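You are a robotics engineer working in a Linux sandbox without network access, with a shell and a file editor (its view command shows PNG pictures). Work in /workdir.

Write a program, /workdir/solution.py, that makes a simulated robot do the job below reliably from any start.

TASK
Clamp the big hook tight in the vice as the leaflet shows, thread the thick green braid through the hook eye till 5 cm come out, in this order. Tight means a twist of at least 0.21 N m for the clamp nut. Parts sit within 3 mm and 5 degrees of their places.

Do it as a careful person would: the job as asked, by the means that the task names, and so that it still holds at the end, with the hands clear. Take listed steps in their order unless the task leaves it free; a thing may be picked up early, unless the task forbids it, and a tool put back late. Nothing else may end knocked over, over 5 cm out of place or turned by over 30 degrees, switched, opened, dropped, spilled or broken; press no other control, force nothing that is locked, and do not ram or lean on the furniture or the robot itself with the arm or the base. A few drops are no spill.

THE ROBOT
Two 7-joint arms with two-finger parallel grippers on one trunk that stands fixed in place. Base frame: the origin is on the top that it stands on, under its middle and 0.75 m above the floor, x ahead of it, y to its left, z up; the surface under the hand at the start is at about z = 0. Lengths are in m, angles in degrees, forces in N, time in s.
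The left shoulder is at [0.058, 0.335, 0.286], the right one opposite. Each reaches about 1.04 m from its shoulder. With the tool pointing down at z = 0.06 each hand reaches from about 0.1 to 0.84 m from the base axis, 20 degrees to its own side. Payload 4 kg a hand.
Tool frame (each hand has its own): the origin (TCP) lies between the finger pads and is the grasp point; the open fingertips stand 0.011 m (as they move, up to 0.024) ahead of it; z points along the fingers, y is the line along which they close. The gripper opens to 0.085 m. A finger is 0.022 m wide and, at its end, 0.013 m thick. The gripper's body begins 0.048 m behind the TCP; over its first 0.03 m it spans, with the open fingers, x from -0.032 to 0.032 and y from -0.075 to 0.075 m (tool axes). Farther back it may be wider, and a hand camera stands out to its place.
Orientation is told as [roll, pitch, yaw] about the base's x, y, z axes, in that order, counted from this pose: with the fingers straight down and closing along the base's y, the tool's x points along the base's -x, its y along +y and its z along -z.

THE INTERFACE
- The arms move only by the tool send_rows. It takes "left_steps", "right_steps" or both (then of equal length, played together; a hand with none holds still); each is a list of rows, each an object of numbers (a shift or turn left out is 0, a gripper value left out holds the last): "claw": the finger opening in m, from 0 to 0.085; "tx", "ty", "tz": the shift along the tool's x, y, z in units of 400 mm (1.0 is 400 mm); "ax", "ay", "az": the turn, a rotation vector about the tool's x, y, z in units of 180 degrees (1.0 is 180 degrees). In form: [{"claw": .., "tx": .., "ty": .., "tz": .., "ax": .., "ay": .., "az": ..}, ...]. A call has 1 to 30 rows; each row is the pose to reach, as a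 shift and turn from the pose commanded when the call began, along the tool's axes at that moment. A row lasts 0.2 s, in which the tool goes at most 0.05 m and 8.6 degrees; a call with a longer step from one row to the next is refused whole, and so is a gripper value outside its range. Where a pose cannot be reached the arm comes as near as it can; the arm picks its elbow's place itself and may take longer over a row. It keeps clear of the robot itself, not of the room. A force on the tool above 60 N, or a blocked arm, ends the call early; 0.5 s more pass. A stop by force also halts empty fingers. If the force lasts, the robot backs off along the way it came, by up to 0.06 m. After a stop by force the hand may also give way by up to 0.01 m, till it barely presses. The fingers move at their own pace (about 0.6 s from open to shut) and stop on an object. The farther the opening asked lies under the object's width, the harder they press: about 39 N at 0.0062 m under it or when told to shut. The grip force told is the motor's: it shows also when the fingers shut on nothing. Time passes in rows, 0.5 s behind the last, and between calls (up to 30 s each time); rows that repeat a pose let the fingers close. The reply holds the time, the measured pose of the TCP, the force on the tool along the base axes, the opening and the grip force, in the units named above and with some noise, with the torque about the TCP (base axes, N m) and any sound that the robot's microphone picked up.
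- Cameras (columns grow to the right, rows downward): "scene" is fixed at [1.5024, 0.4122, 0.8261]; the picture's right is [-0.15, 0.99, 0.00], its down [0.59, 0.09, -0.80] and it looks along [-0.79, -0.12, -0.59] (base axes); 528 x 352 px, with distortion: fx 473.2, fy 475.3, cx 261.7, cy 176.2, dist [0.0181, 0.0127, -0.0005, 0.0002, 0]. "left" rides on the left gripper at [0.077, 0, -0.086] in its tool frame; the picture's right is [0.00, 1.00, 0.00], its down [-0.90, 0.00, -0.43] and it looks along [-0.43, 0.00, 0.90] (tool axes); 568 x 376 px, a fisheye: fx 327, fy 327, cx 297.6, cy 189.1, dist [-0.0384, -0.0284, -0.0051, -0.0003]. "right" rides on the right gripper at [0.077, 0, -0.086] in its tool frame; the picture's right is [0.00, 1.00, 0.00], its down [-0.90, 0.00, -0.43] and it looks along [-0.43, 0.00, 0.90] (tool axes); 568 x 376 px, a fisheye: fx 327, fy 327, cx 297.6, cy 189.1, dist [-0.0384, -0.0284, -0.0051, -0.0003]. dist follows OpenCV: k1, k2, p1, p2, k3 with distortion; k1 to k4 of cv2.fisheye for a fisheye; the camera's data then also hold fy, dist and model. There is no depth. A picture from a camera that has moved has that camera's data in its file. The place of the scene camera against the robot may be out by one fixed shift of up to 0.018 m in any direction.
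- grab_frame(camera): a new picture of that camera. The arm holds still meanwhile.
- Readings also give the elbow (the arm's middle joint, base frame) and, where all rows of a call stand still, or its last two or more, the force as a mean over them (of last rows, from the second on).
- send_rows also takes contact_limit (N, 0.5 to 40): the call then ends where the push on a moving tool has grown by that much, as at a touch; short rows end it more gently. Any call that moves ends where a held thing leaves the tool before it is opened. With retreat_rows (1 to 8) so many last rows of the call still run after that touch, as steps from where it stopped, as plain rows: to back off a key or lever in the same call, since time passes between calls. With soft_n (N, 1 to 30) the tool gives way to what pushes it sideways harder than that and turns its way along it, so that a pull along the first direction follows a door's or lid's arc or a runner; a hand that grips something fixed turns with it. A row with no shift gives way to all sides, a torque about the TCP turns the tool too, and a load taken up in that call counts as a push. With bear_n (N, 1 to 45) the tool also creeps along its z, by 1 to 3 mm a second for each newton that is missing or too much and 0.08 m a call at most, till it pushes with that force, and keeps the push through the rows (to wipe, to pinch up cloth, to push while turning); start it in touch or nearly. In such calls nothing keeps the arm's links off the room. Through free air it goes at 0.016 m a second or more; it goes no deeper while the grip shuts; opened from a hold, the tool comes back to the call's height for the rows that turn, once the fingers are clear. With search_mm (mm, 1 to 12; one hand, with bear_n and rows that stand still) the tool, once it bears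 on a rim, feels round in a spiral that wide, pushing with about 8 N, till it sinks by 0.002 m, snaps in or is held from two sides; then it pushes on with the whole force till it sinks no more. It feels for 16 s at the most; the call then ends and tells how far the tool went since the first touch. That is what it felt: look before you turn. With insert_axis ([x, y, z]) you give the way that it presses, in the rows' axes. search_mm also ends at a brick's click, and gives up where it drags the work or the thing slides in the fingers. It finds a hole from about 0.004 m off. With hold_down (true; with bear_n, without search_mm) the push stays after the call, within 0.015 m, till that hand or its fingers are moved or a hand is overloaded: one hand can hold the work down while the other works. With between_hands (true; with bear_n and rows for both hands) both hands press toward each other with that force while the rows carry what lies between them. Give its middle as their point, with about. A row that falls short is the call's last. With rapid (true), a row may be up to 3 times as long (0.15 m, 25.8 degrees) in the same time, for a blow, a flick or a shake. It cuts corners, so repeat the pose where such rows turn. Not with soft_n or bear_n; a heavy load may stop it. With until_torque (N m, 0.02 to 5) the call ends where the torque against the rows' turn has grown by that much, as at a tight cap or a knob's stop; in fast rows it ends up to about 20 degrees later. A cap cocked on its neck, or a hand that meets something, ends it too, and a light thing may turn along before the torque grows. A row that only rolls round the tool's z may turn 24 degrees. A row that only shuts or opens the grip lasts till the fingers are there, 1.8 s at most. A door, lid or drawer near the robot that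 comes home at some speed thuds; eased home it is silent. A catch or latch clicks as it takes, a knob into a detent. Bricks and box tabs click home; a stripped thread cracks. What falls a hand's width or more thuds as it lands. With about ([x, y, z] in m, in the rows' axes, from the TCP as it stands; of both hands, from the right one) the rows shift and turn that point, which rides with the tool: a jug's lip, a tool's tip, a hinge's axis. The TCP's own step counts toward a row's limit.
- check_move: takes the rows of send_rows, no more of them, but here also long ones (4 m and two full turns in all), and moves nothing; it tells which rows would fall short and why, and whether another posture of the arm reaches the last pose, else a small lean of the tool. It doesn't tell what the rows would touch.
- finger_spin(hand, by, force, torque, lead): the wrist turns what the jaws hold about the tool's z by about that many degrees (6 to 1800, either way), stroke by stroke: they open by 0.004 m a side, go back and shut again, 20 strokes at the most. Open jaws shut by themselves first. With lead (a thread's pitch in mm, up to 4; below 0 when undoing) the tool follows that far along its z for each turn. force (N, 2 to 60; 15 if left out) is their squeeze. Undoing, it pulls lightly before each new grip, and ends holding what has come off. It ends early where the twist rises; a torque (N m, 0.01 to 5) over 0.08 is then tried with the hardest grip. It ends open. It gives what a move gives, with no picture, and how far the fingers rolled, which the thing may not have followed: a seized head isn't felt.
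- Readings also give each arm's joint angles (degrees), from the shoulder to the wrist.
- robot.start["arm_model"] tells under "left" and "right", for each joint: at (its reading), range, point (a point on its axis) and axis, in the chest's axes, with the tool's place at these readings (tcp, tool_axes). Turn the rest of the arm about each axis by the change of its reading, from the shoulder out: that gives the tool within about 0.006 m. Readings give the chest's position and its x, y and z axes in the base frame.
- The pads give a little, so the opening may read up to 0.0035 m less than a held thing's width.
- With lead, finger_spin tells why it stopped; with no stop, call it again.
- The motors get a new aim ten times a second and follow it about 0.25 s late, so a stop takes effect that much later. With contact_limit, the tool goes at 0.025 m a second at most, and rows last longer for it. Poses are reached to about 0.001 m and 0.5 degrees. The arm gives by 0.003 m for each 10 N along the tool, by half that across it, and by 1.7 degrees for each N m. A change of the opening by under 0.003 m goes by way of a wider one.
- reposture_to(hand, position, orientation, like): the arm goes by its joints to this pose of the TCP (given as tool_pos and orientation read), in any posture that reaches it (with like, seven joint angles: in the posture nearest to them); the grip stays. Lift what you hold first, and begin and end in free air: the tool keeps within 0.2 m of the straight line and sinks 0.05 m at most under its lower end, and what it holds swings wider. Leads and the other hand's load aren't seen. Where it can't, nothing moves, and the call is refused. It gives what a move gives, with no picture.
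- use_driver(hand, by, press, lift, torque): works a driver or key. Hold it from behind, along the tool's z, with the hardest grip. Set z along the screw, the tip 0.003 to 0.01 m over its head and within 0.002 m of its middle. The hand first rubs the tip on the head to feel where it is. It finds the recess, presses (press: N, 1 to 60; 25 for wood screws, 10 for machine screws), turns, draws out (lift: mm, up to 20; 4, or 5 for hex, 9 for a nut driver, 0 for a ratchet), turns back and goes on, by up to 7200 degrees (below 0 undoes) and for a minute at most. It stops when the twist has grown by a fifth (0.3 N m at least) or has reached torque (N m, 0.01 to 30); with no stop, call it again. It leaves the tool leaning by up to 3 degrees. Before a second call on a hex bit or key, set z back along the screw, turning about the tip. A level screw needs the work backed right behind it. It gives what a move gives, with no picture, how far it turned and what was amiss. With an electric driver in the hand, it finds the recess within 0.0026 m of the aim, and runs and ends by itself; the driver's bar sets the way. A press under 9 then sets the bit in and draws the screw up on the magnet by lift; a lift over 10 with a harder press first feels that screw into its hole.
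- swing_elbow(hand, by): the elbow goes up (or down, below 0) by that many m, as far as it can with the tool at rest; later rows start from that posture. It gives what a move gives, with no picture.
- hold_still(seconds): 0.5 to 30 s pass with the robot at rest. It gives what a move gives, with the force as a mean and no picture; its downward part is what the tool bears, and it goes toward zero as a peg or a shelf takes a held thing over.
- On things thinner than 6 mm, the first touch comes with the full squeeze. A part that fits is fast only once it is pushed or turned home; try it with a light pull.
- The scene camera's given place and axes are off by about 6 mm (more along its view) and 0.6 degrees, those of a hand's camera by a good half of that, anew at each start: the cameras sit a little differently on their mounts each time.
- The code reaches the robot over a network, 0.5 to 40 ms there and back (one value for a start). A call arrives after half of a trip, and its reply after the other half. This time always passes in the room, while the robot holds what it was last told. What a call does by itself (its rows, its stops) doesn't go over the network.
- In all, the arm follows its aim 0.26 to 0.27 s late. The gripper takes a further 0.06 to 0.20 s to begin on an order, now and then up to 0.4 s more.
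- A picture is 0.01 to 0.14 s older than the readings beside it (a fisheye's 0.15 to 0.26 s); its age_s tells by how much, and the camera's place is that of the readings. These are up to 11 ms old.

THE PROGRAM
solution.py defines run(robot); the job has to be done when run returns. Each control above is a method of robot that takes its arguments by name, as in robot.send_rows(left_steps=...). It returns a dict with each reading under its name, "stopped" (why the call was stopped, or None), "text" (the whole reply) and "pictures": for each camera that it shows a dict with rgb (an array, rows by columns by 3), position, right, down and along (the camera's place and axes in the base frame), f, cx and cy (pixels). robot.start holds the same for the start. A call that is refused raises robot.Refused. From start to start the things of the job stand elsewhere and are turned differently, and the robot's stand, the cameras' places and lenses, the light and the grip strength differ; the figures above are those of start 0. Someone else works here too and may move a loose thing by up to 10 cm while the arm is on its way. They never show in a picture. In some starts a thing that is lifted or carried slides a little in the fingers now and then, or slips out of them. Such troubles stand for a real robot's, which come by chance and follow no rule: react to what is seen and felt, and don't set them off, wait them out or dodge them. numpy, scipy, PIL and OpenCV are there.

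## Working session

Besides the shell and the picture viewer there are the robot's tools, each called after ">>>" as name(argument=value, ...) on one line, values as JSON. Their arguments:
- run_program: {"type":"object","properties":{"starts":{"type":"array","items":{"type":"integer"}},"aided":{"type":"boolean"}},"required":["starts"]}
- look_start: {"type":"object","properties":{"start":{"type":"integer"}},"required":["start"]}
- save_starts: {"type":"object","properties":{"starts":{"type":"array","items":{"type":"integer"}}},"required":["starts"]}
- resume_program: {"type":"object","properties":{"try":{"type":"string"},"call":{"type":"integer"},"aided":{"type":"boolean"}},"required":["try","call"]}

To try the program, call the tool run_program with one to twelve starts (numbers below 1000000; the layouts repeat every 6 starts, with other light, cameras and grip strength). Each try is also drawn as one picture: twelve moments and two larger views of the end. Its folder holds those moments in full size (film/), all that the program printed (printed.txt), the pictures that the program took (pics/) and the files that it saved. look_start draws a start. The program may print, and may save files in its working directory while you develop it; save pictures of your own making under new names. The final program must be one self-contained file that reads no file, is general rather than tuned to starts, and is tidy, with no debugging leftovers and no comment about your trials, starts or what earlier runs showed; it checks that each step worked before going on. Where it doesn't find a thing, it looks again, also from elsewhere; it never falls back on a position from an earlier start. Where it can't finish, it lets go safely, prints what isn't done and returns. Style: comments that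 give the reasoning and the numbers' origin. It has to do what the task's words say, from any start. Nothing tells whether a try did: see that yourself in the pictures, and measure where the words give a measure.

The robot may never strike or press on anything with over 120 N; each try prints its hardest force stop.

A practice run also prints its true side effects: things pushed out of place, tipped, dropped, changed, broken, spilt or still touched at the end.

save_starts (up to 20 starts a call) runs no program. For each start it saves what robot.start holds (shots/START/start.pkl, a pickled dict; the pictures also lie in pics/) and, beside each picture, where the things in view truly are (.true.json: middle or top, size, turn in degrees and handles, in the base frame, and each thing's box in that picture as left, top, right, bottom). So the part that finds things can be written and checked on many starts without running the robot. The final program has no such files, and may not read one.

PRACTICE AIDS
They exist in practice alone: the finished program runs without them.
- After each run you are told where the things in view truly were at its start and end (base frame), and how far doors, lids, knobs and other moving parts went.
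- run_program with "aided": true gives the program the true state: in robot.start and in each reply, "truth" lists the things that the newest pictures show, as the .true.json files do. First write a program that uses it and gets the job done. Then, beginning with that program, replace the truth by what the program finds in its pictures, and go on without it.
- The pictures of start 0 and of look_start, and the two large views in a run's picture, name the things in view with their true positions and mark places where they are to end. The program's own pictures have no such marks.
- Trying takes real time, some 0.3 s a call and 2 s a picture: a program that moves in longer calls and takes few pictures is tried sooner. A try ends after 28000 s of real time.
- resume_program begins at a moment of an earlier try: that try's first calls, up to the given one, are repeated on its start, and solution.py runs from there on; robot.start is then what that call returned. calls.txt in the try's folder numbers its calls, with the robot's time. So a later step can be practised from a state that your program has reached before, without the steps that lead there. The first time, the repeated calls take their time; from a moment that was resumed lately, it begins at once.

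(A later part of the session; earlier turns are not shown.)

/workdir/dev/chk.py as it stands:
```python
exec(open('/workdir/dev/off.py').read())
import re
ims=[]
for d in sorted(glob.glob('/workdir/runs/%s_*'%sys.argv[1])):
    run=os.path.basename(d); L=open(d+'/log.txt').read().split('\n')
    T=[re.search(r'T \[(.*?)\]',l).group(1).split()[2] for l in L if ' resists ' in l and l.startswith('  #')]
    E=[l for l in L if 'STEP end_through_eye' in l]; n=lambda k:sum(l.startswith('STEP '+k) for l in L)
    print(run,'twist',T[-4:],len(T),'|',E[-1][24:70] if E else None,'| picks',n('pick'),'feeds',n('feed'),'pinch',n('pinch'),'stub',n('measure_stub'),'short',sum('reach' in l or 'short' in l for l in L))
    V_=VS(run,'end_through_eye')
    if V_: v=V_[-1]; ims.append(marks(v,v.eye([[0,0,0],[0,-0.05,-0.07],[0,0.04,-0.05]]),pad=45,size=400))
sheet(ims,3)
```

View /workdir/v/a.png

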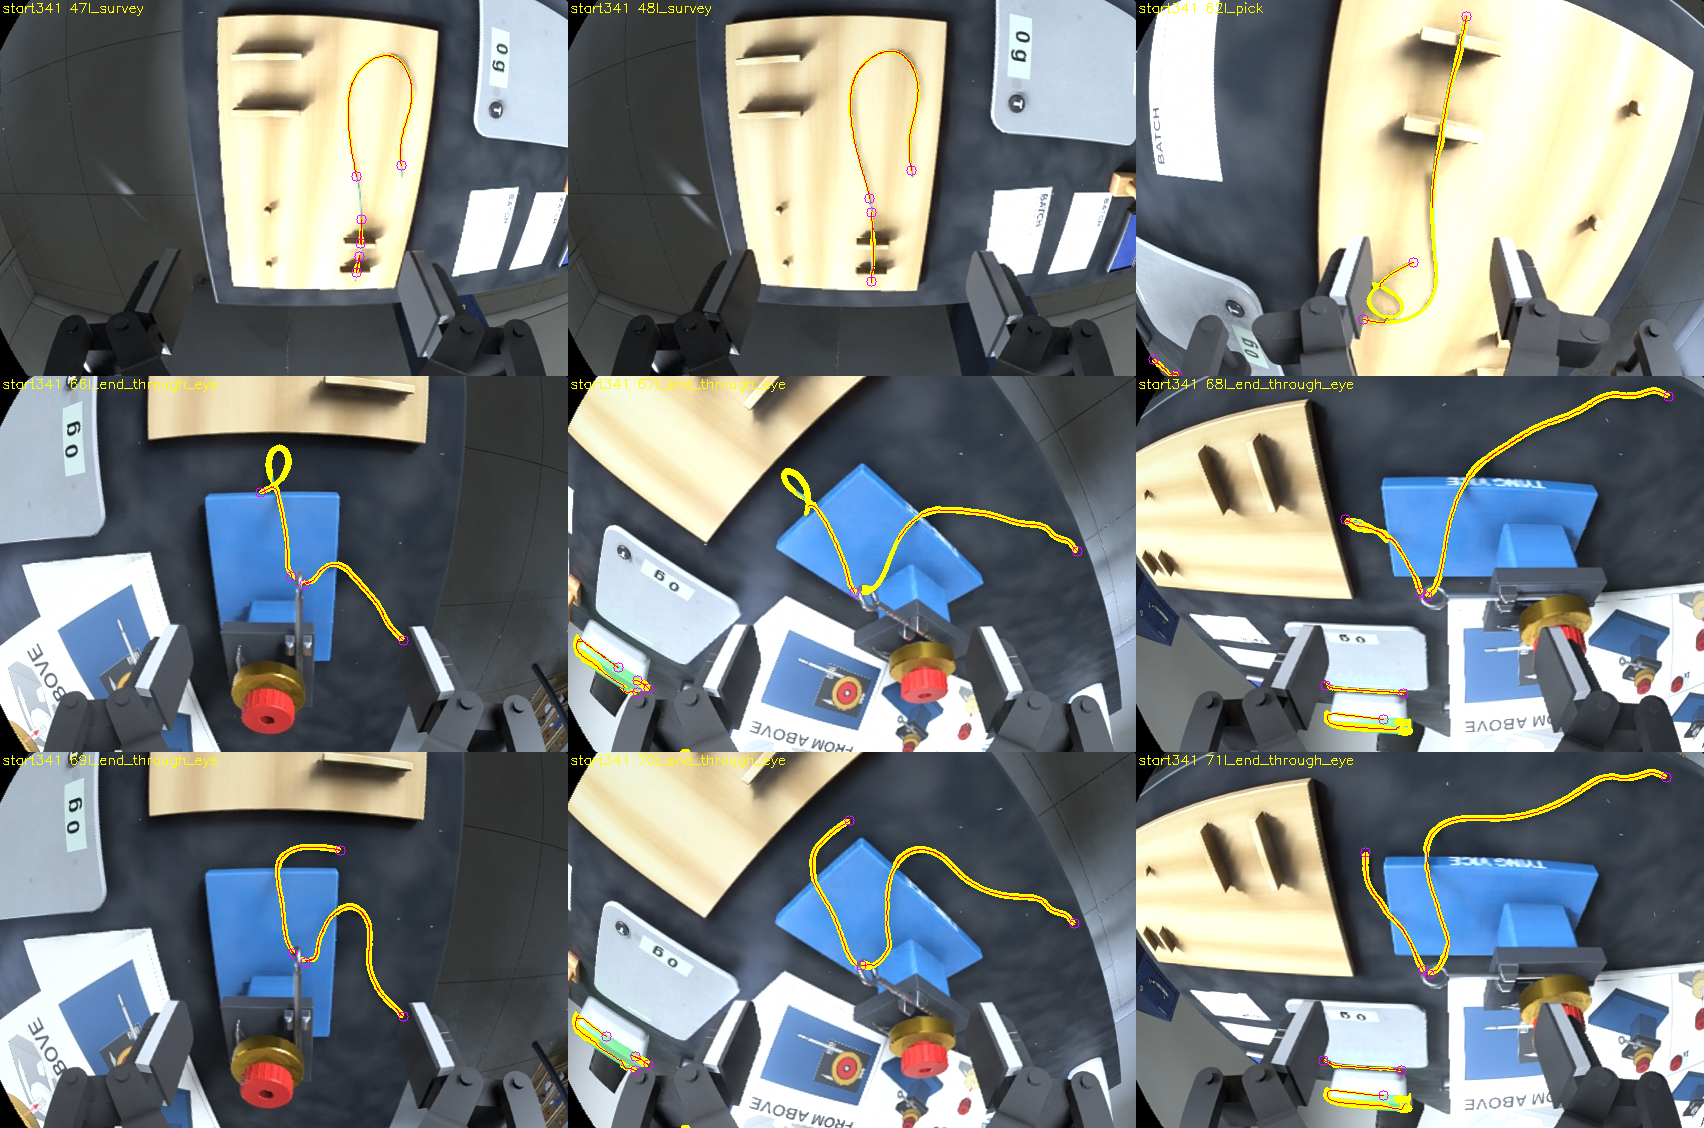

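```bash
cd /workdir; sed -n 300,328p runs/044_start341/log.txt | sed 's/T \[[^]]*\] //; s/q \[[^]]*\]//' | cut -c1-220; echo; grep -A14 'STEP hand_over' runs/044_start125/log.txt | sed 's/T \[[^]]*\] //; s/q \[[^]]*\]//' | cut -c1-200;  python3 dev/chk.py 044 | cut -c1-150
```

```text
  #294 pinch r send_r 581.3 [  75.11 -144.7   154.  ] [-35.6 -54.6 155.1] F [ 0.1  0.7 -0.4] w 0.0156 0.1   
  #295 pinch r send_r 582.7 [ 75.49 -77.39  80.7 ] [-35.7 -54.5 155.2] F [-0.2  0.   0.7] w 0.0156 0.1   
  #296 pinch r send_r 583.4 [ 74.36 -79.65  81.8 ] [-35.6 -54.5 155.1] F [0.2 0.  0.9] w 0.0156 0.0   
  #297 pinch r send_r 584.4 [ 75.07 -79.79  81.4 ] [-36.7 -54.3 156. ] F [ 0.5 -0.1 -0.7] w 0.0156 0.1   
  #298 pinch r send_r 586.1 [ 73.79 -50.45  81.3 ] [-35.8 -54.6 155.4] F [-0.9  0.2  0.5] w 0.0156 0.0   
STEP nip right True 2.5/0.1 1.6/0.1 1.2/1.7
STEP pinch  -> 0.002 #307
  #308 hand_over l send_r 598.7 [77.67  2.52 86.3 ] [ 10.7  19.6 138.7] F [-0.5 -0.1  0.2] w 0.0158 0.1   
  #309 hand_over l send_r 599.8 [ 83.99  15.69 123.6 ] [ 10.6  19.7 138.7] F [ 0.   0.5 -0.3] w 0.0158 0.1   
STEP hand_over  -> 0.002 #309
STEP bring_end  -> 0.002 #309
  #310 draw r send_r 603.2 [  68.38 -115.87   60.7 ] [-35.3 -54.5 154.6] F [-0.7 -0.4  0. ] w 0.0012 1.4   
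  #311 draw r send_r 605.5 [ 70.12 -79.81  34.5 ] [-12.3 -31.3 131.5] F [ 0.   0.4 -1.3] w 0.0012 1.2   
STEP draw  -> None #311
  #312 let_go l send_r 606.5 [ 84.14  15.84 123.6 ] [ 10.7  19.7 138.7] F [-0.1  1.1 -0.7] w 0.0317 0.1   
  #313 let_go l send_r 607.6 [ 84.56  15.27 175.1 ] [ 10.6  19.7 138.7] F [ 0.2 -0.7 -0.4] w 0.0317 0.0   
STEP let_go  -> None #313
  #314 rest_right r send_r 608.6 [ 70.05 -80.16  34.3 ] [-12.3 -31.3 131.5] F [-0.1  1.   0.2] w 0.0163 0.1   
  #315 rest_right r send_r 609.7 [  65.33 -110.44   39.9 ] [-12.3 -31.4 131.5] F [0.8 0.  0.5] w 0.0163 0.0   
  #316 rest_right r send_r 614.3 [-233.75 -221.45  272.2 ] [  -5.4    7.3 -107.2] F [ 0.3 -0.3  0. ] w 0.0163 0.0   
  #317 rest_right r send_r 616.2 [-333.2  -234.52  331.1 ] [ -0.1   0.1 -60.1] F [-0.5  0.8 -0.5] w 0.0163 0.1   
STEP rest_right  -> None #317
  #318 end_through_eye l send_r 620.0 [ 80.13 -17.55 145.1 ] [   0.2   -0.1 -135.5] F [-0.4 -0.2  0.2] w 0.0852 0.1   
 pic 66l_end_through_eye #320
  #321 end_through_eye l send_r 623.6 [102.69 -43.51 139.4 ] [  -0.3  -20.  -180. ] F [-0.1  0.1  0.4] w 0.0852 0.1   
 pic 67l_end_through_eye #323
  #324 end_through_eye l send_r 626.9 [ 77.07 -61.75 136.8 ] [  0.3 -25.  134.5] F [-0.1 -0.8 -0.3] w 0.0852 0.1   
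 pic 68l_end_through_eye #326
STEP end_through_eye  -> line [ 3.42 -4.12  2.13] .. [-56.61 -63.11 -77.91] len 130.3 #326

STEP hand_over  -> 0.0 #260
STEP bring_end  -> 0.0 #260
  #261 draw r send_r 533.9 [  69.59 -118.81   58.4 ] [-36.5 -54.6 155.8] F [-0.1  0.2  0.3] w 0.0017 2.0   
  #262 draw r send_r 535.7 [ 70.59 -81.62  35.1 ] [-11.5 -31.4 131.4] F [-0.1  0.8  0.8] w 0.0017 1.8   
STEP draw  -> None #262
  #263 let_go l send_r 536.9 [ 83.65  17.09 122.3 ] [ 10.4  19.8 138.6] F [-0.2 -0.4 -0.8] w 0.0314 0.0   
  #264 let_go l send_r 538.2 [ 83.58  17.02 174.  ] [ 10.4  19.8 138.6] F [0.4 0.2 0.7] w 0.0314 0.1   
STEP let_go  -> None #264
  #265 rest_right r send_r 539.2 [ 70.52 -81.69  35.  ] [-11.5 -31.4 131.5] F [0.2 0.3 0.4] w 0.0164 0.1   
  #266 rest_right r send_r 540.1 [  65.06 -111.59   40.8 ] [-11.5 -31.5 131.5] F [-0.3  0.3  0.5] w 0.0164 0.0   
  #267 rest_right r send_r 544.8 [-235.86 -219.71  271.3 ] [  -5.4    7.5 -107.2] F [-0.5 -0.3 -0.3] w 0.0164 0.1   
  #268 rest_right r send_r 546.6 [-334.09 -233.02  328.1 ] [  0.2  -0.2 -60.1] F [-0.4  0.1 -0.4] w 0.0164 0.1   
STEP rest_right  -> None #268
  #269 end_through_eye l send_r 550.4 [ 90.63 -19.89 144.9 ] [  -0.1   -0.2 -134.8] F [-0.2  0.8  0. ] w 0.0852 0.1   
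 pic 54l_end_through_eye #271
044_start118 twist ['-0.04', '0.3', '0.32'] 3 |  line [ -1.3  -35.91 -76.52] .. [-1.33 -2.7  - | picks 4 feeds 1 pinch 1 stub 1 short 0
044_start119 twist ['0.04', '0.08', '0.38'] 3 |  line [  0.19 -36.61 -71.3 ] .. [-1.29 -2.14 - | picks 4 feeds 1 pinch 1 stub 1 short 0
044_start120 twist ['0.04', '0.34'] 2 |  line [  0.39 -39.63 -77.8 ] .. [-2.22 -1.01 - | picks 4 feeds 1 pinch 1 stub 1 short 0
044_start121 twist ['-0.03', '0.34'] 2 |  line [  1.04 -37.55 -73.09] .. [-0.49 -0.78 - | picks 4 feeds 1 pinch 1 stub 1 short 0
044_start122 twist ['0.14', '0.22', '0.3', '0.31'] 9 |  line [  1.34 -36.42 -73.28] .. [-1.32 -2.57 - | picks 4 feeds 1 pinch 1 stub 1 short 0
044_start123 twist ['0.12', '0.12', '0.39'] 3 |  line [ -4.08 -36.55 -76.41] .. [ 0.73 -3.18 - | picks 5 feeds 1 pinch 1 stub 1 short 0
044_start124 twist ['0.04', '0.09', '0.43'] 3 |  line [  0.56 -35.47 -75.87] .. [ 1.53 -3.16 - | picks 4 feeds 1 pinch 1 stub 1 short 0
044_start125 twist ['0.07', '0.22', '0.3', '0.38'] 10 |  line [ -1.37 -38.42 -76.5 ] .. [-1.53 -2.36 - | picks 4 feeds 1 pinch 1 stub 1 short 0
044_start126 twist ['-0.01', '0.27', '0.3', '0.33'] 4 |  line [ -2.41 -38.75 -77.33] .. [-2.9  -2.73 - | picks 5 feeds 1 pinch 1 stub 1 short 0
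044_start127 twist ['-0.03', '0.29', '0.1', '0.39'] 4 |  line [ -5.54 -35.68 -76.75] .. [ 0.14 -2.12 - | picks 5 feeds 1 pinch 1 stub 1 short 0
044_start328 twist [] 0 | None | picks 2 feeds 0 pinch 0 stub 0 short 0
044_start341 twist ['0.', '0.25', '0.37'] 3 |  None #364 | picks 17 feeds 1 pinch 2 stub 2 short 1
```

```bash
cd /workdir && ls && wc -l parts/*.py && cat mk.sh && cat parts/a_head.py parts/b_vision.py
```

```text
dev
final.py
mk.sh
parts
parts_014
parts_019
parts_027
parts_031
parts_044
pics
runs
shots
solution.py
start0
v
   99 parts/a_head.py
  309 parts/b_vision.py
  187 parts/c_find.py
   99 parts/d_braid.py
  186 parts/e_hand.py
  647 parts/f_job.py
 1527 total
#!/bin/bash
cd /workdir; cat parts/a_head.py parts/b_vision.py parts/c_find.py parts/d_braid.py parts/e_hand.py parts/f_job.py > final.py
cat final.py "$@" > solution.py; python -m pyflakes final.py 2>/dev/null; python -c "import ast;ast.parse(open('solution.py').read())"
"""Clamp the big hook in the tying vice, then thread the green braid through its eye.

The left hand lays the hook round the vice's boss, puts disc and nut on the stud, spins the
nut tight and pushes the braid's tip through the eye; the right hand pulls the braid on.
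Every place comes from the hand cameras.  Lengths are in m, angles in degrees.
"""
import cv2
import numpy as np
from scipy.optimize import least_squares
from scipy.signal import savgol_filter
from scipy.sparse.csgraph import dijkstra
from scipy.spatial import KDTree
from scipy.spatial.transform import Rotation

X, Y, Z = np.eye(3)
MM = 0.001


class Trouble(Exception):
    """A step that cannot be finished."""


class Slipped(Trouble):
    """The held thing has left the fingers."""


# ---------------------------------------------------------------- geometry

def unit(vector):
    return vector / np.maximum(np.linalg.norm(vector, axis=-1, keepdims=True), 1e-12)


def turn(axis, degrees):
    return Rotation.from_rotvec(unit(np.asarray(axis, float)) * np.radians(degrees)).as_matrix()


def bearing(vector):
    return float(np.degrees(np.arctan2(vector[1], vector[0])))


def angle_between(a, b):
    return float(np.degrees(np.arccos(np.clip(unit(a) @ unit(b), -1, 1))))


def grid(low, high, step=5 * MM):
    """Points that fill a box."""
    lines = [np.linspace(a, b, int((b - a) / step) + 2) for a, b in zip(low, high)]
    return np.stack(np.meshgrid(*lines), axis=-1).reshape(-1, 3)


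class Pose:
    """A frame: its origin and its axes (the columns of rot)."""

    def __init__(self, pos, rot=None):
        self.pos = np.array(pos, float)
        self.rot = np.eye(3) if rot is None else np.array(rot, float)

    def __call__(self, points):
        """Points of this frame, told in the outer frame."""
        return np.asarray(points) @ self.rot.T + self.pos

    def __matmul__(self, other):
        return Pose(self(other.pos), self.rot @ other.rot)

    def inverse(self):
        return Pose(-self.rot.T @ self.pos, self.rot.T)

    def shifted(self, by):
        return Pose(self.pos + by, self.rot)

    def nudged(self, step):
        """Shifted by step[:3] and turned by the rotation vector step[3:6], in its own axes."""
        return self @ Pose(step[:3], Rotation.from_rotvec(step[3:6]).as_matrix())

    @property
    def yaw(self):
        return bearing(self.rot[:, 0])

    @property
    def slant(self):
        return angle_between(self.rot[:, 2], Z)


def holding(point, at, rot):
    """The pose with axes rot whose own point `point` lies at the place `at`."""
    return Pose(at - rot @ point, rot)


FINGERS_DOWN = np.diag([-1.0, 1.0, -1.0])       # the tool's axes at orientation [0, 0, 0]


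def facing(heading, lean=0.0):
    """Tool axes, fingers down, with the camera on the side `heading` of the hand.

    A positive lean swings the fingertips toward the camera's side.
    """
    return turn(Z, heading - 180) @ turn(Y, lean) @ FINGERS_DOWN


# ---------------------------------------------------------------- pictures

# Colours are differences of logarithms, which a change of brightness leaves alone.
# Typical values: nut red 0.9 (wood 0.2), brass yellow 0.9 (wood 0.3), vice blue 0.6
# (table 0.07).  DARK and LIGHT go by red alone, in which the vice's blue is dark too.
RED, YELLOW, BLUE, DARK, LIGHT = range(5)


def grey_balance(rgb):
    """Gains that take a camera's colour cast out, from a wide view: most of the room is grey."""
    pixels = cv2.blur(np.asarray(rgb, np.float32), (5, 5)).reshape(-1, 3)
    logs = np.log(pixels + 1)
    tints = logs - logs.mean(axis=1, keepdims=True)
    # Dark pixels are mostly grain, and burnt-out ones have lost their tint.
    usable = (pixels.min(axis=1) > 25) & (pixels.max(axis=1) < 240)
    cast = np.zeros(3)
    for width in (0.2, 0.1, 0.1):
        weights = usable * np.exp(-np.sum((tints - cast) ** 2, axis=1) / width ** 2)
        cast = weights @ tints / max(weights.sum(), 1)
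    return np.exp(-cast).astype(np.float32)


class View:
    """A fisheye picture and the way between its pixels and the base frame."""

    def __init__(self, picture, tool, mount, gains):
        """mount is the camera's pose in the tool's frame, and gains its grey balance."""
        self.rgb, self.gains = np.asarray(picture["rgb"], np.uint8), gains
        self.tool, self.camera = tool, tool @ mount
        self.focal = np.array([picture["f"], picture["fy"]])
        self.centre = np.array([picture["cx"], picture["cy"]])
        self.lens = np.r_[np.asarray(picture["dist"])[3::-1], 1.0]
        self.smooth = cv2.GaussianBlur(self.rgb * gains, (0, 0), 0.6)
        self.light = 2 * cv2.GaussianBlur(self.smooth.mean(axis=2), (0, 0), 8) + 30
        # 8 grey levels are added so that the grain of dark pixels does not pass for colour.
        r, g, b = np.moveaxis(np.log(self.smooth + 8), -1, 0)
        self.colours = np.dstack([r - g, g - b, b - r, -r, r])

    def project(self, points):
        """Pixels of base-frame points; far outside the picture for those beyond the lens."""
        local = (np.asarray(points) - self.camera.pos) @ self.camera.rot
        off_axis = np.arctan2(np.linalg.norm(local[..., :2], axis=-1), local[..., 2])
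        radius = np.where(off_axis < 1.2, off_axis * np.polyval(self.lens, off_axis ** 2), 9.0)
        return unit(local[..., :2]) * radius[..., None] * self.focal + self.centre

    def own_rays(self, pixels):
        flat = (np.asarray(pixels, float) - self.centre) / self.focal
        radius = np.linalg.norm(flat, axis=-1, keepdims=True)
        off_axis = radius
        for _ in range(12):
            off_axis = radius / np.polyval(self.lens, np.minimum(off_axis, 1.2) ** 2)
        return np.concatenate([unit(flat) * np.sin(off_axis), np.cos(off_axis)], axis=-1)

    def rays(self, pixels):
        return self.own_rays(pixels) @ self.camera.rot.T

    def at_height(self, pixels, z):
        rays = self.rays(pixels)
        return self.camera.pos + rays * (z - self.camera.pos[2]) / rays[..., 2:]

    def sees(self, pixels):
        return np.all((pixels > 2) & (pixels < np.array(self.rgb.shape[1::-1]) - 3), axis=-1)

    @staticmethod
    def sample(image, pixels):
        """Values of an image (of up to four layers) at a grid of pixels."""
        grid = np.atleast_3d(pixels).astype(np.float32) if pixels.ndim == 3 else pixels[None].astype(np.float32)
        values = cv2.remap(image, grid, None, cv2.INTER_LINEAR, borderMode=cv2.BORDER_REPLICATE)
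        return values if pixels.ndim == 3 else values[0]

    def colour_at(self, colour, points):
        return self.sample(self.colours[..., colour], self.project(points))


class Plan:
    """A picture redrawn as a map of the plane at height z, one pixel to the mm."""

    def __init__(self, view, z, half=0.25):
        middle = view.at_height(view.centre, z)
        self.corner = middle - half * (X + Y)
        steps = np.arange(int(2 * half / MM))
        self.view = view
        self.pixels = view.project(self.place(np.dstack(np.meshgrid(steps, steps))))
        self.seen = view.sees(self.pixels)

    def place(self, cells):
        cells = np.asarray(cells, float)
        return self.corner + MM * (cells[..., :1] * X + cells[..., 1:] * Y)

    def layer(self, image):
        return self.view.sample(image, self.pixels)

    def blobs(self, colour, level, least, most):
        """Bounding rectangles (middle, sides, angle) of the patches of a colour, by area in mm^2."""
        mask = (self.layer(self.view.colours[..., colour]) > level) & self.seen
        mask = cv2.morphologyEx(mask.astype(np.uint8), cv2.MORPH_OPEN, np.ones((3, 3), np.uint8))
        outlines, _ = cv2.findContours(mask, cv2.RETR_EXTERNAL, cv2.CHAIN_APPROX_SIMPLE)
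        boxes = [cv2.minAreaRect(o) for o in outlines if least < cv2.contourArea(o) < most]
        return [(self.place(middle), np.array(sides) * MM, angle) for middle, sides, angle in boxes]


# ---------------------------------------------------------------- camera mounts

def told_camera(picture):
    axes = np.array([picture["right"], picture["down"], picture["along"]]).T
    return Pose(picture["position"], Rotation.from_matrix(axes).as_matrix())


def find_mount(views, told):
    """How a camera really sits on its hand, starting from the told mount.

    The two rays to a feature seen in two pictures must meet.  Returns the mount under which
    they meet best, and how many features then agree within a pixel.
    """
    sift = cv2.SIFT_create(contrastThreshold=0.02, enable_precise_upscale=True)
    found = [sift.detectAndCompute(cv2.cvtColor(v.rgb, cv2.COLOR_RGB2GRAY), None) for v in views]
    rays = [v.own_rays([k.pt for k in keys]) if keys else None for v, (keys, _) in zip(views, found)]
    pairs = []
    for i, (keys, looks) in enumerate(found):
        for j in range(i):
            if len(keys) < 2 or len(found[j][0]) < 2:
                continue
            for best, second in cv2.BFMatcher().knnMatch(looks, found[j][1], k=2):
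                # Large features shift with the point of view, so only small ones count.
                if best.distance < 0.75 * second.distance and keys[best.queryIdx].size < 8:
                    pairs.append((i, j, rays[i][best.queryIdx], rays[j][best.trainIdx]))
    if len(pairs) < 50:
        return told, 0
    first, second, own_a, own_b = (np.array(column) for column in zip(*pairs))

    def misses(error):
        """For each pair the gap between the rays in pixels, and whether it is worth using."""
        cameras = [v.tool @ told.nudged(error) for v in views]
        places, axes = np.array([c.pos for c in cameras]), np.array([c.rot for c in cameras])
        a, b = np.einsum("nij,nj->ni", axes[first], own_a), np.einsum("nij,nj->ni", axes[second], own_b)
        base, across = places[second] - places[first], np.cross(a, b)
        sine = np.maximum(np.linalg.norm(across, axis=1), 1e-6)
        ranges = np.array([np.sum(np.cross(base, ray) * across, 1) for ray in (b, a)]) / sine ** 2
        gap = np.sum(base * across, 1) / sine / np.maximum(np.hypot(*ranges), 1e-6) * views[0].focal[0]
        # Nearer than 0.14 m are only the robot's own fingers; beyond 0.8 m is the room.
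        return gap, (ranges.min(0) > 0.14) & (ranges.max(0) < 0.8) & (sine > 0.1)

    usual = np.r_[[4 * MM] * 3, [np.radians(0.35)] * 3]      # the mounts' stated error
    error = np.zeros(6)
    for gate, grain in ((14, 2.0), (3, 0.5), (1, 0.3)):
        gap, usable = misses(error)
        use = usable & (np.abs(gap) < gate)
        error = least_squares(lambda e: np.r_[misses(e)[0][use], 0.3 * e / usual], error,
                              loss="cauchy", f_scale=grain, x_scale=usual).x
    return told.nudged(error), int(use.sum())


# ---------------------------------------------------------------- shapes

# Each shape is a function of the camera's place in the part's own frame.  It returns points
# of the part's outline, the outward direction there, and the colour that falls off outward.
# All sizes were measured on the parts.

def circle(radius, z, count=48):
    angles = np.linspace(0, 2 * np.pi, count, endpoint=False)
    outward = np.c_[np.cos(angles), np.sin(angles), np.zeros(count)]
    return outward * radius + z * Z, outward


def joined(*pieces):
    return (np.vstack([p[0] for p in pieces]), np.vstack([p[1] for p in pieces]),
            np.concatenate([np.full(len(p[0]), p[2]) for p in pieces]))


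def wire_outline(line, radius, eye):
    """Steel is lighter than the table and the vice."""
    tangent = unit(np.gradient(line, axis=0))
    side = unit(np.cross(tangent, line - eye))
    return np.vstack([line + radius * side, line - radius * side]), np.vstack([side, -side]), LIGHT


# The vice's frame: origin on the table under the stud, x along the hook's shank toward its eye.
BASE_MIDDLE, BASE_HALF, BASE_TOP = 35.3 * MM, np.array([75 * MM, 47.5 * MM]), 12 * MM
PLATE_TOP, STUD_TOP = 76 * MM, 106 * MM
HEAD = np.array([[-35 * MM, -30 * MM, BASE_TOP], [44 * MM, 30 * MM, PLATE_TOP]])      # a box round the grey head


def base_shape(eye):
    pieces = []
    for outward, along in ((X, Y), (-X, Y), (Y, X), (-Y, X)):
        reach, length = BASE_HALF @ np.abs(outward[:2]), BASE_HALF @ along[:2] - 5 * MM
        edge = BASE_MIDDLE * X + reach * outward + np.linspace(-length, length, int(length / 0.002))[:, None] * along
        wall_seen = (eye - edge[0]) @ outward > 0
        pieces.append((edge + (0 if wall_seen else BASE_TOP) * Z, np.tile(outward, (len(edge), 1)), BLUE))
    return joined(*pieces)


# The hook's frame: origin in the middle of the bend, x along the shank, z up when it lies as
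# the leaflet shows.  The eye stands upright, so its axis is y.
BEND, WIRE = 19.2 * MM, 1.8 * MM
EYE = np.array([77.5 * MM, -BEND, 0])
EYE_RING, EYE_WIRE = 6.65 * MM, 1.65 * MM


def hook_line(shank_end):
    """The wire's middle line from the barb round the bend to a place on the shank."""
    arc = np.radians(np.arange(90, 270, 6))
    point, shank = np.arange(0.016, 0.001, -0.002), np.arange(0, shank_end, 0.002)
    return np.vstack([point[:, None] * X + BEND * Y, BEND * np.c_[np.cos(arc), np.sin(arc), 0 * arc],
                      shank[:, None] * X - BEND * Y])


def ring_line():
    arc = np.radians(np.arange(-150, 151, 12))
    return EYE + EYE_RING * np.c_[np.cos(arc), 0 * arc, np.sin(arc)]


def hook_shape(eye):
    return joined(wire_outline(hook_line(0.068), WIRE, eye), wire_outline(ring_line(), EYE_WIRE, eye))


def bend_shape(eye):
    """The part of the hook that the fingers do not hide."""
    return joined(wire_outline(hook_line(0.046), WIRE, eye))


def eye_shape(eye):
    """The part of the hook that stands out of the vice."""
    shank = np.arange(0.044, 0.068, 0.002)[:, None] * X - BEND * Y
    return joined(wire_outline(shank, WIRE, eye), wire_outline(ring_line(), EYE_WIRE, eye))


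def about(point, shape):
    """The same shape with its origin moved to this point, so that a fit turns it there."""
    def moved(eye):
        points, outward, colours = shape(eye + point)
        return points - point, outward, colours
    return moved


# ---------------------------------------------------------------- fitting a shape

def edge_profiles(view, shape, pose, offsets):
    """How strong an edge is at each offset (pixels) across each point of the outline.

    Also returns how far each point moves outward, in pixels, for each of the pose's six
    freedoms and for a shift of the camera along its view.
    """
    points, outward, colours = shape(pose.inverse()(view.camera.pos))
    pixels = view.project(pose(points))
    normal = unit(view.project(pose(points + 0.1 * MM * outward)) - pixels)
    small = 1e-5
    moved = [pose.nudged(small * step)(points) for step in np.eye(6)]
    moved.append(pose(points) - small * view.camera.rot[:, 2])
    slopes = np.array([np.sum((view.project(m) - pixels) * normal, axis=1) / small for m in moved]).T

    def drop(image, span):
        inner, outer = (pixels[:, None] + (offsets[None, :, None] + d) * normal[:, None] for d in (-span, span))
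        return view.sample(image, inner) - view.sample(image, outer)

    # The plain values tell where an edge is; the colours, which smear it, only whose it is.
    strength = np.linalg.norm(drop(view.smooth, 1), axis=-1) / view.sample(view.light, pixels)[:, None]
    for colour in set(colours):
        rows = colours == colour
        strength[rows] *= np.clip(drop(view.colours[..., colour], 2.5)[rows] / 0.2, 0, 1)
    seen = view.sees(pixels)
    return strength[seen], slopes[seen], len(points)


def fit_shape(views, shape, guess, shift, tilt=(0, 0, 0), depth=0.0):
    """Move a shape onto the edges in the pictures.

    shift (mm), tilt (degrees) and depth (mm, of the cameras along their view) tell how far
    the guess may be off.  Returns the pose, the share of its outline that lies on edges, and
    the depth correction.  Many trial poses are scored first, so that clutter cannot capture
    the fit; least squares on the nearest edges then finishes it.
    """
    spread = np.r_[np.broadcast_to(shift, 3) * MM, np.radians(tilt), depth * MM]
    offsets = np.arange(-40, 40.01, 0.5)
    random = np.random.default_rng(0)
    told = [v.camera for v in views]
    total, share = np.zeros(7), 0.0
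    for width in (1.0, 0.4, 0.15, 0, 0, 0):
        pose = guess.nudged(spread * total)
        for view, camera in zip(views, told):
            view.camera = camera.shifted(camera.rot[:, 2] * spread[6] * total[6])
        parts = [edge_profiles(v, shape, pose, offsets) for v in views]
        strength, slopes = np.vstack([p[0] for p in parts]), np.vstack([p[1] for p in parts]) * spread
        if len(strength) < 10:
            break
        rows = np.arange(len(strength))
        if width:
            # An edge counts fully from a step of 0.25; wide searches see it blurred.
            votes = cv2.GaussianBlur(np.tanh(strength / 0.25), (0, 0), sigmaX=0.1 + 3 * width, sigmaY=0.01)
            steps = np.vstack([np.zeros(7), random.uniform(-width, width, (4000, 7)) * (spread > 0)])
            cells = np.clip(np.rint((steps @ slopes.T - offsets[0]) / 0.5), 0, len(offsets) - 1).astype(int)
            score = votes[rows, cells].mean(axis=1) - 0.01 * np.sum((total + steps) ** 2, axis=1)
            total = total + steps[np.argmax(score)]
        else:
            near = np.abs(offsets) <= 2
            local = strength[:, near]
            peak = local.argmax(axis=1)
            on_edge = (peak > 0) & (peak < local.shape[1] - 1) & (local.max(axis=1) > 0.07)
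            left, top, right = (local[rows, np.clip(peak + d, 0, local.shape[1] - 1)] for d in (-1, 0, 1))
            miss = offsets[near][peak] + 0.25 * (right - left) / np.maximum(2 * top - left - right, 1e-6)
            weight = on_edge * np.tanh(top / 0.25) / (1 + (miss / 0.8) ** 2)
            total = total + np.linalg.solve((slopes.T * weight) @ slopes + np.eye(7),
                                            (slopes.T * weight) @ miss - total)
            share = float(np.sum(on_edge & (np.abs(miss) < 1.2))) / sum(p[2] for p in parts)
    for view, camera in zip(views, told):
        view.camera = camera
    return guess.nudged(spread * total), share, spread[6] * total[6]
```

```bash
cd /workdir && cat parts/c_find.py parts/d_braid.py
```

```text
# ---------------------------------------------------------------- vice and parts

BOARD_TOP, REST_TOP = 9 * MM, 21 * MM       # the parts board, and the rests that stand on it
TIP = 24 * MM                               # how far the shut fingertips stand ahead of the TCP
ASLANT = 8                                  # on flat ground the hook's upright eye tips it by 5 degrees
CLEARLY = 0.06                              # two fits of one pose differ by less in their share


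def blue_as_expected(view, vice):
    """The share of the base that looks as it should: blue, but for where the head hides it."""
    corner = np.r_[BASE_HALF - 6 * MM, 0]
    top = grid(-corner, corner) + [BASE_MIDDLE, 0, BASE_TOP]
    sight = vice.inverse()(view.camera.pos) - top
    crossing = top + sight * (PLATE_TOP - 6 * MM - BASE_TOP) / sight[:, 2:]
    hidden = np.all((HEAD[0] < crossing) & (crossing < HEAD[1]), axis=1)
    return np.mean(hidden != (view.colour_at(BLUE, vice(top)) > 0.3))


def find_vice(view):
    """The vice's frame from a picture taken high above it, or None."""
    for middle, sides, angle in Plan(view, BASE_TOP, 0.3).blobs(BLUE, 0.35, 4000, 22000):
        # The head hides a part of the base, but the patch must still span its length and width.
        if np.abs(np.sort(sides)[::-1] - 2 * BASE_HALF).max() > 0.025:
            continue
        guess = holding(BASE_MIDDLE * X + BASE_TOP * Z, middle, turn(Z, angle + 90 * np.argmax(sides)))
        vice, share, _ = fit_shape([view], base_shape, guess, (20, 20, 0), (0, 0, 10))
        # The outline is alike both ways round, but the head stands on one end only.
        both = [vice, vice @ Pose(2 * BASE_MIDDLE * X, turn(Z, 180))]
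        matches = [blue_as_expected(view, way) for way in both]
        if share > 0.3 and max(matches) > max(0.8, min(matches) + 0.1):
            return both[np.argmax(matches)]
    return None


def on_wood(view, points):
    """Whether the ground at these points has the board's colour: blue -0.45, where the table has 0.07."""
    return view.colour_at(BLUE, points) < -0.2


def level_or_aslant(views, shape, middle, pose, share):
    """A fallen part may lie aslant on a rest or an edge.  That counts if it fits clearly better."""
    tipped, tipped_share, _ = fit_shape(views, about(middle, shape), pose @ Pose(middle), (4, 4, 10), (22, 22, 4))
    if tipped_share > share + CLEARLY and tipped.slant > ASLANT:
        return tipped @ Pose(-middle), tipped_share
    return pose, share


class Round:
    """Disc or nut.  Its frame has the origin in the middle of its foot and z up its bore."""

    grip = np.zeros(3)

    def __init__(self, name, radius, height, waist, bore, colour, reach, seat):
        """waist: where the wall's full radius begins.  reach: how far the fingertips stand
        ahead of the TCP at this width.  seat: the foot's height when it is set on the stud."""
        self.name, self.radius, self.height, self.waist = name, radius, height, waist
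        self.bore, self.colour, self.reach = bore, colour, reach
        self.width, self.opening = 2 * radius, 2 * radius + 0.022
        # Turned so, the fingers come down between the vice's fork and its heel stop.
        self.seat = Pose(seat * Z, turn(Z, -45))
        self.entry = STUD_TOP - seat
        self.body = np.vstack([circle(radius, z)[0] for z in (0, height)])

    def shape(self, eye):
        rim, outward = circle(self.radius, self.height - 0.3 * MM)
        wall_seen = np.sum((eye - rim) * outward, axis=1) > 0
        rim[wall_seen, 2] = self.waist
        return joined((rim, outward, self.colour), (*circle(self.bore, self.height, 16), DARK))

    def guesses(self, view):
        face = np.pi * (self.radius / MM) ** 2
        for middle, sides, _ in Plan(view, BOARD_TOP + self.height).blobs(self.colour, 0.62, 0.6 * face, 2.2 * face):
            if 0.8 < sides.min() / self.width < 1.25:
                yield fit_shape([view], self.shape, Pose(middle - self.height * Z), (10, 10, 0))[0]

    def fit_lying(self, views, guess):
        pose, share, _ = fit_shape(views, self.shape, Pose(guess.pos), (6, 6, 10))
        return level_or_aslant(views, self.shape, self.height / 2 * Z, pose, share)

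    def fit_held(self, view, guess):
        # The pads centre it; it can slide along them and tip about the line between them.
        return fit_shape([view], self.shape, guess, (8, 1.5, 8), (0, 12, 0))[:2]

    def fit_seated(self, views, guess):
        return fit_shape(views, self.shape, guess, (2, 2, 14))[:2]

    def grasps(self, pose, shoulder, attempt):
        """Where the fingertips go, and the headings that serve, best first.

        They stop just short of the ground.  With the camera outward, the hand can lean for reach.
        Each attempt comes from another side; a part that lies aslant is first tried by its level diameter.
        """
        outward = (pose.pos - shoulder) * [1, 1, 0]
        heading = bearing(outward) - 45 * attempt
        if pose.slant > ASLANT and attempt < 2:
            heading = bearing(pose.rot[:, 2] * np.sign(pose.rot[:, 2] @ outward))
        turns = np.array(sorted(range(-150, 181, 30), key=abs))
        return [(pose(max(self.waist / 2, 1.5 * MM) * Z), heading + turns)]

    def in_fingers(self, pose):
        """Its pose in the tool's frame once the pads have centred it and set it square to them."""
        up = unit(pose.rot[:, 2] * [1, 0, 1])
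        return Pose(pose.pos * [1, 0, 1], np.c_[np.cross(-Y, up), -Y, up])


def steel_map(plan):
    """Where a thin thing is greyer than the wood or paint round it, or lighter than the table."""
    flat = plan.layer(plan.view.rgb)
    here, around = (np.log(image * plan.view.gains + 8) for image in (flat, cv2.medianBlur(flat, 15)))
    tint_here, tint_around = here[..., 0] - here[..., 2], around[..., 0] - around[..., 2]
    greyer = (tint_around - tint_here) / 0.25 * np.clip(tint_around / 0.25, -1, 1)
    lighter = (here - around).min(axis=2) / 0.6 * (np.abs(tint_around) < 0.25) * (np.abs(tint_here) < 0.25)
    braid = cv2.dilate(plan.layer(braid_strength(plan.view)), np.ones((5, 5), np.uint8))
    return (np.clip(np.maximum(greyer, lighter), 0, 1) * plan.seen * (braid == 0)).astype(np.float32)


class Hook:
    """The hook, lying the same way up as in the vice."""

    name, width, opening, reach = "big hook", 4 * MM, 0.016, TIP
    seat = Pose((PLATE_TOP + 2 * MM) * Z)
    entry = 12 * MM                         # the fork's prongs are the first thing it can meet
    grip = 62 * MM * X - BEND * Y           # the stretch of shank that stands free of rests and vice
    body = np.vstack([hook_line(0.07), ring_line()])

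    def guesses(self, view):
        """Turn and slide a drawing of the hook over the steel map."""
        line = np.vstack([hook_line(EYE[0] + EYE_RING), np.arange(0.018, 0.028, 0.002)[:, None] * X + BEND * Y])
        middle = (line.max(axis=0) + line.min(axis=0)) / 2
        for z in (REST_TOP + 2 * MM, BOARD_TOP + 3 * MM, 3 * MM):
            plan = Plan(view, z, 0.22)
            steel = steel_map(plan)
            matches = []
            for yaw in range(0, 360, 4):
                drawing = np.zeros((135, 135), np.float32)
                for cell in np.rint((line - middle) @ turn(Z, yaw).T / MM + 67).astype(int):
                    drawing[cell[1], cell[0]] += 1 / len(line)
                drawing = cv2.GaussianBlur(drawing, (0, 0), 1.2) - cv2.GaussianBlur(drawing, (0, 0), 5)
                _, score, _, cell = cv2.minMaxLoc(cv2.filter2D(steel, -1, drawing))
                matches.append((score, yaw, cell))
            score, yaw, cell = max(matches)
            if score > 0.25:                # the hook scores about 0.45, clutter seldom over 0.2
                yield holding(middle, plan.place(cell), turn(Z, yaw))

    def fit_lying(self, views, guess):
        # On wood it is the steel's bluer colour that tells its edges from those of rests and shadows.
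        points, outward, _ = hook_shape(Z)
        colours = np.where(on_wood(views[1], guess(points + 5 * MM * outward)), BLUE, LIGHT)

        def shape(eye):
            return *hook_shape(eye)[:2], colours

        pose, share, _ = fit_shape(views, shape, guess, (6, 6, 8), (0, 5, 5))
        # On its rests it lies level and at a known height, which makes the fit finer.
        on_rests = Pose([*pose.pos[:2], REST_TOP + 2 * MM], turn(Z, pose.yaw))
        on_rests, rests_share, _ = fit_shape(views, shape, on_rests, (5, 5, 0), (0, 0, 3))
        if rests_share > share - CLEARLY:
            pose, share = on_rests, rests_share
        return level_or_aslant(views, shape, 0.03 * X, pose, share)

    def fit_held(self, view, guess):
        shape = about(self.grip, bend_shape)
        pose, share, _ = fit_shape([view], shape, guess @ Pose(self.grip), (8, 0.5, 4), (1, 12, 1))
        return pose @ Pose(-self.grip), share

    def fit_seated(self, views, guess):
        return fit_shape(views, hook_shape, guess, (5, 5, 6), (3, 5, 5))[:2]

    def grasps(self, pose, shoulder, attempt):
        """The fingertips go 8 mm under the shank, and the camera over the bend.

        Where something keeps them from their place, they take hold nearer to the bend.
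        """
        backs = np.roll(np.arange(0, 0.06, 0.006), -3 * max(attempt - 1, 0))
        return [(pose(self.grip - back * X) - 8 * MM * Z, [pose.yaw + 180]) for back in backs]

    def in_fingers(self, pose):
        """Its pose in the tool's frame once the pads have centred the shank and turned it along them."""
        return holding(self.grip, pose(self.grip) * [1, 0, 1], turn(Z, 180 - pose.yaw) @ pose.rot)


HOOK = Hook()
DISC = Round("clamp disc", 23.6 * MM, 12 * MM, 0.0, 5.2 * MM, YELLOW, reach=21.5 * MM, seat=PLATE_TOP + 4 * MM)
# The nut slides 6 mm onto the stud's plain tip before the thread begins.
NUT = Round("clamp nut", 15.9 * MM, 19 * MM, 6.4 * MM, 4.3 * MM, RED, reach=23.5 * MM, seat=STUD_TOP - 6 * MM)


# ---------------------------------------------------------------- the braid

def braid_strength(view):
    """How much greener each pixel is than its surroundings; 0 where it is not braid.

    Close up the braid stands out by about 0.3 on wood, table and vice alike, and from 0.3 m
    by 0.1.  The median over 21 pixels removes green things that are wider than it ever looks.
    """
    r, g, b = np.moveaxis(np.log(view.smooth + 8), -1, 0)
    green = np.clip((g - (r + b) / 2) * 160 + 100, 92, 255)      # red counts as no less green than grey
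    strength = (green - cv2.medianBlur(np.rint(green).astype(np.uint8), 21)) / 160
    # Brass is green by this measure too, but redder; so is the vice's wall, but bluer.
    strength[(g - r < -0.12) | (g - b < -0.2)] = 0
    count, labels = cv2.connectedComponents((strength > 0.045).astype(np.uint8))
    sure = np.bincount(labels[strength > 0.08], minlength=count) >= 20
    nearby = cv2.dilate(strength, np.ones((7, 7), np.uint8))
    return strength * sure[labels] * (strength > 0.3 * nearby)


def braid_ends(view):
    """Each end of green line in a picture, as pixels along its middle from the tip inward.

    At an end, the green pixels nearby all lie to one side.  Where the braid only passes out
    of sight it seems to end as well; a second picture tells the two apart.
    """
    strength = braid_strength(view)
    cells = np.argwhere(strength > 0)[:, ::-1].astype(float)
    if len(cells) < 12:
        return []
    weights, tree = strength[strength > 0], KDTree(cells)
    neighbours = tree.sparse_distance_matrix(tree, 3.0, output_type="coo_matrix").tocsr()
    lopsided = np.array([np.linalg.norm(cells[near].mean(axis=0) - cell)
                         for cell, near in zip(cells, tree.query_ball_point(cells, 14))])
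    lines = []
    while lopsided.max() > 5:
        start = np.argmax(lopsided)
        way = dijkstra(neighbours, indices=start, limit=204)
        lopsided[way < 14] = 0
        line = []
        for low in range(4, 200, 2):
            band = (way >= low) & (way < low + 4)
            # The braid is 10 pixels wide at the most; a band that spreads farther has come to a crossing.
            if not band.any() or np.ptp(cells[band], axis=0).max() > 14:
                break
            line.append(np.average(cells[band], axis=0, weights=weights[band]))
        if len(line) < 6:
            continue
        # The tip is where the green has faded to half, along the line's last stretch.
        onward = line[0] + np.arange(0, 12, 0.25)[:, None] * unit(line[0] - line[4])
        fade = view.sample(strength, onward)
        lines.append(np.vstack([onward[np.nonzero(fade >= 0.5 * fade[0])[0][-1]], line]))
    return lines


def meeting(view_a, pixels_a, view_b, pixels_b):
    """Where the rays of two pictures pass nearest to each other, and the gap between them."""
    a, b = view_a.rays(pixels_a), view_b.rays(pixels_b)
    base, across = view_b.camera.pos - view_a.camera.pos, np.cross(a, b)
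    reach_a, reach_b = (np.sum(np.cross(base, ray) * across, -1, keepdims=True)
                        / np.maximum(np.sum(across ** 2, -1, keepdims=True), 1e-9) for ray in (b, a))
    on_a, on_b = view_a.camera.pos + reach_a * a, view_b.camera.pos + reach_b * b
    return (on_a + on_b) / 2, np.linalg.norm(on_a - on_b, axis=-1)


def along(line, distances):
    """The points of a line at these distances from its beginning."""
    travelled = np.r_[0, np.cumsum(np.linalg.norm(np.diff(line, axis=0), axis=1))]
    return np.stack([np.interp(distances, travelled, column) for column in line.T], axis=-1)


def length(line):
    return float(np.linalg.norm(np.diff(line, axis=0), axis=1).sum())


def ends_in_space(first, second):
    """The ends of the braid that both pictures show, as lines in the base frame, tip first.

    From the tip on, each pixel of the first line is paired with the pixel of the second whose
    ray meets its own nearest to the point before.  Lines that are not the same soon part.
    """
    ends, others = [], [along(line, np.arange(0, length(line), 0.5)) for line in braid_ends(second)]
    for line in braid_ends(first):
        for other in others:
            tip, gap = meeting(first, line[0], second, other[0])
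            if gap > 2.5 * MM or np.linalg.norm(first.project(tip) - line[0]) > 5:
                continue
            end = [tip]
            for pixel in along(line, np.arange(2, length(line), 2)):
                points, gaps = meeting(first, pixel, second, other)
                steps = np.linalg.norm(points - end[-1], axis=1)
                best = np.argmin(gaps + 0.15 * steps)
                if gaps[best] > 1.5 * MM or steps[best] > 8 * MM:
                    break
                end.append(points[best])
            if len(end) >= 7:
                ends.append(savgol_filter(end, 7, 1, axis=0))
    return ends
```

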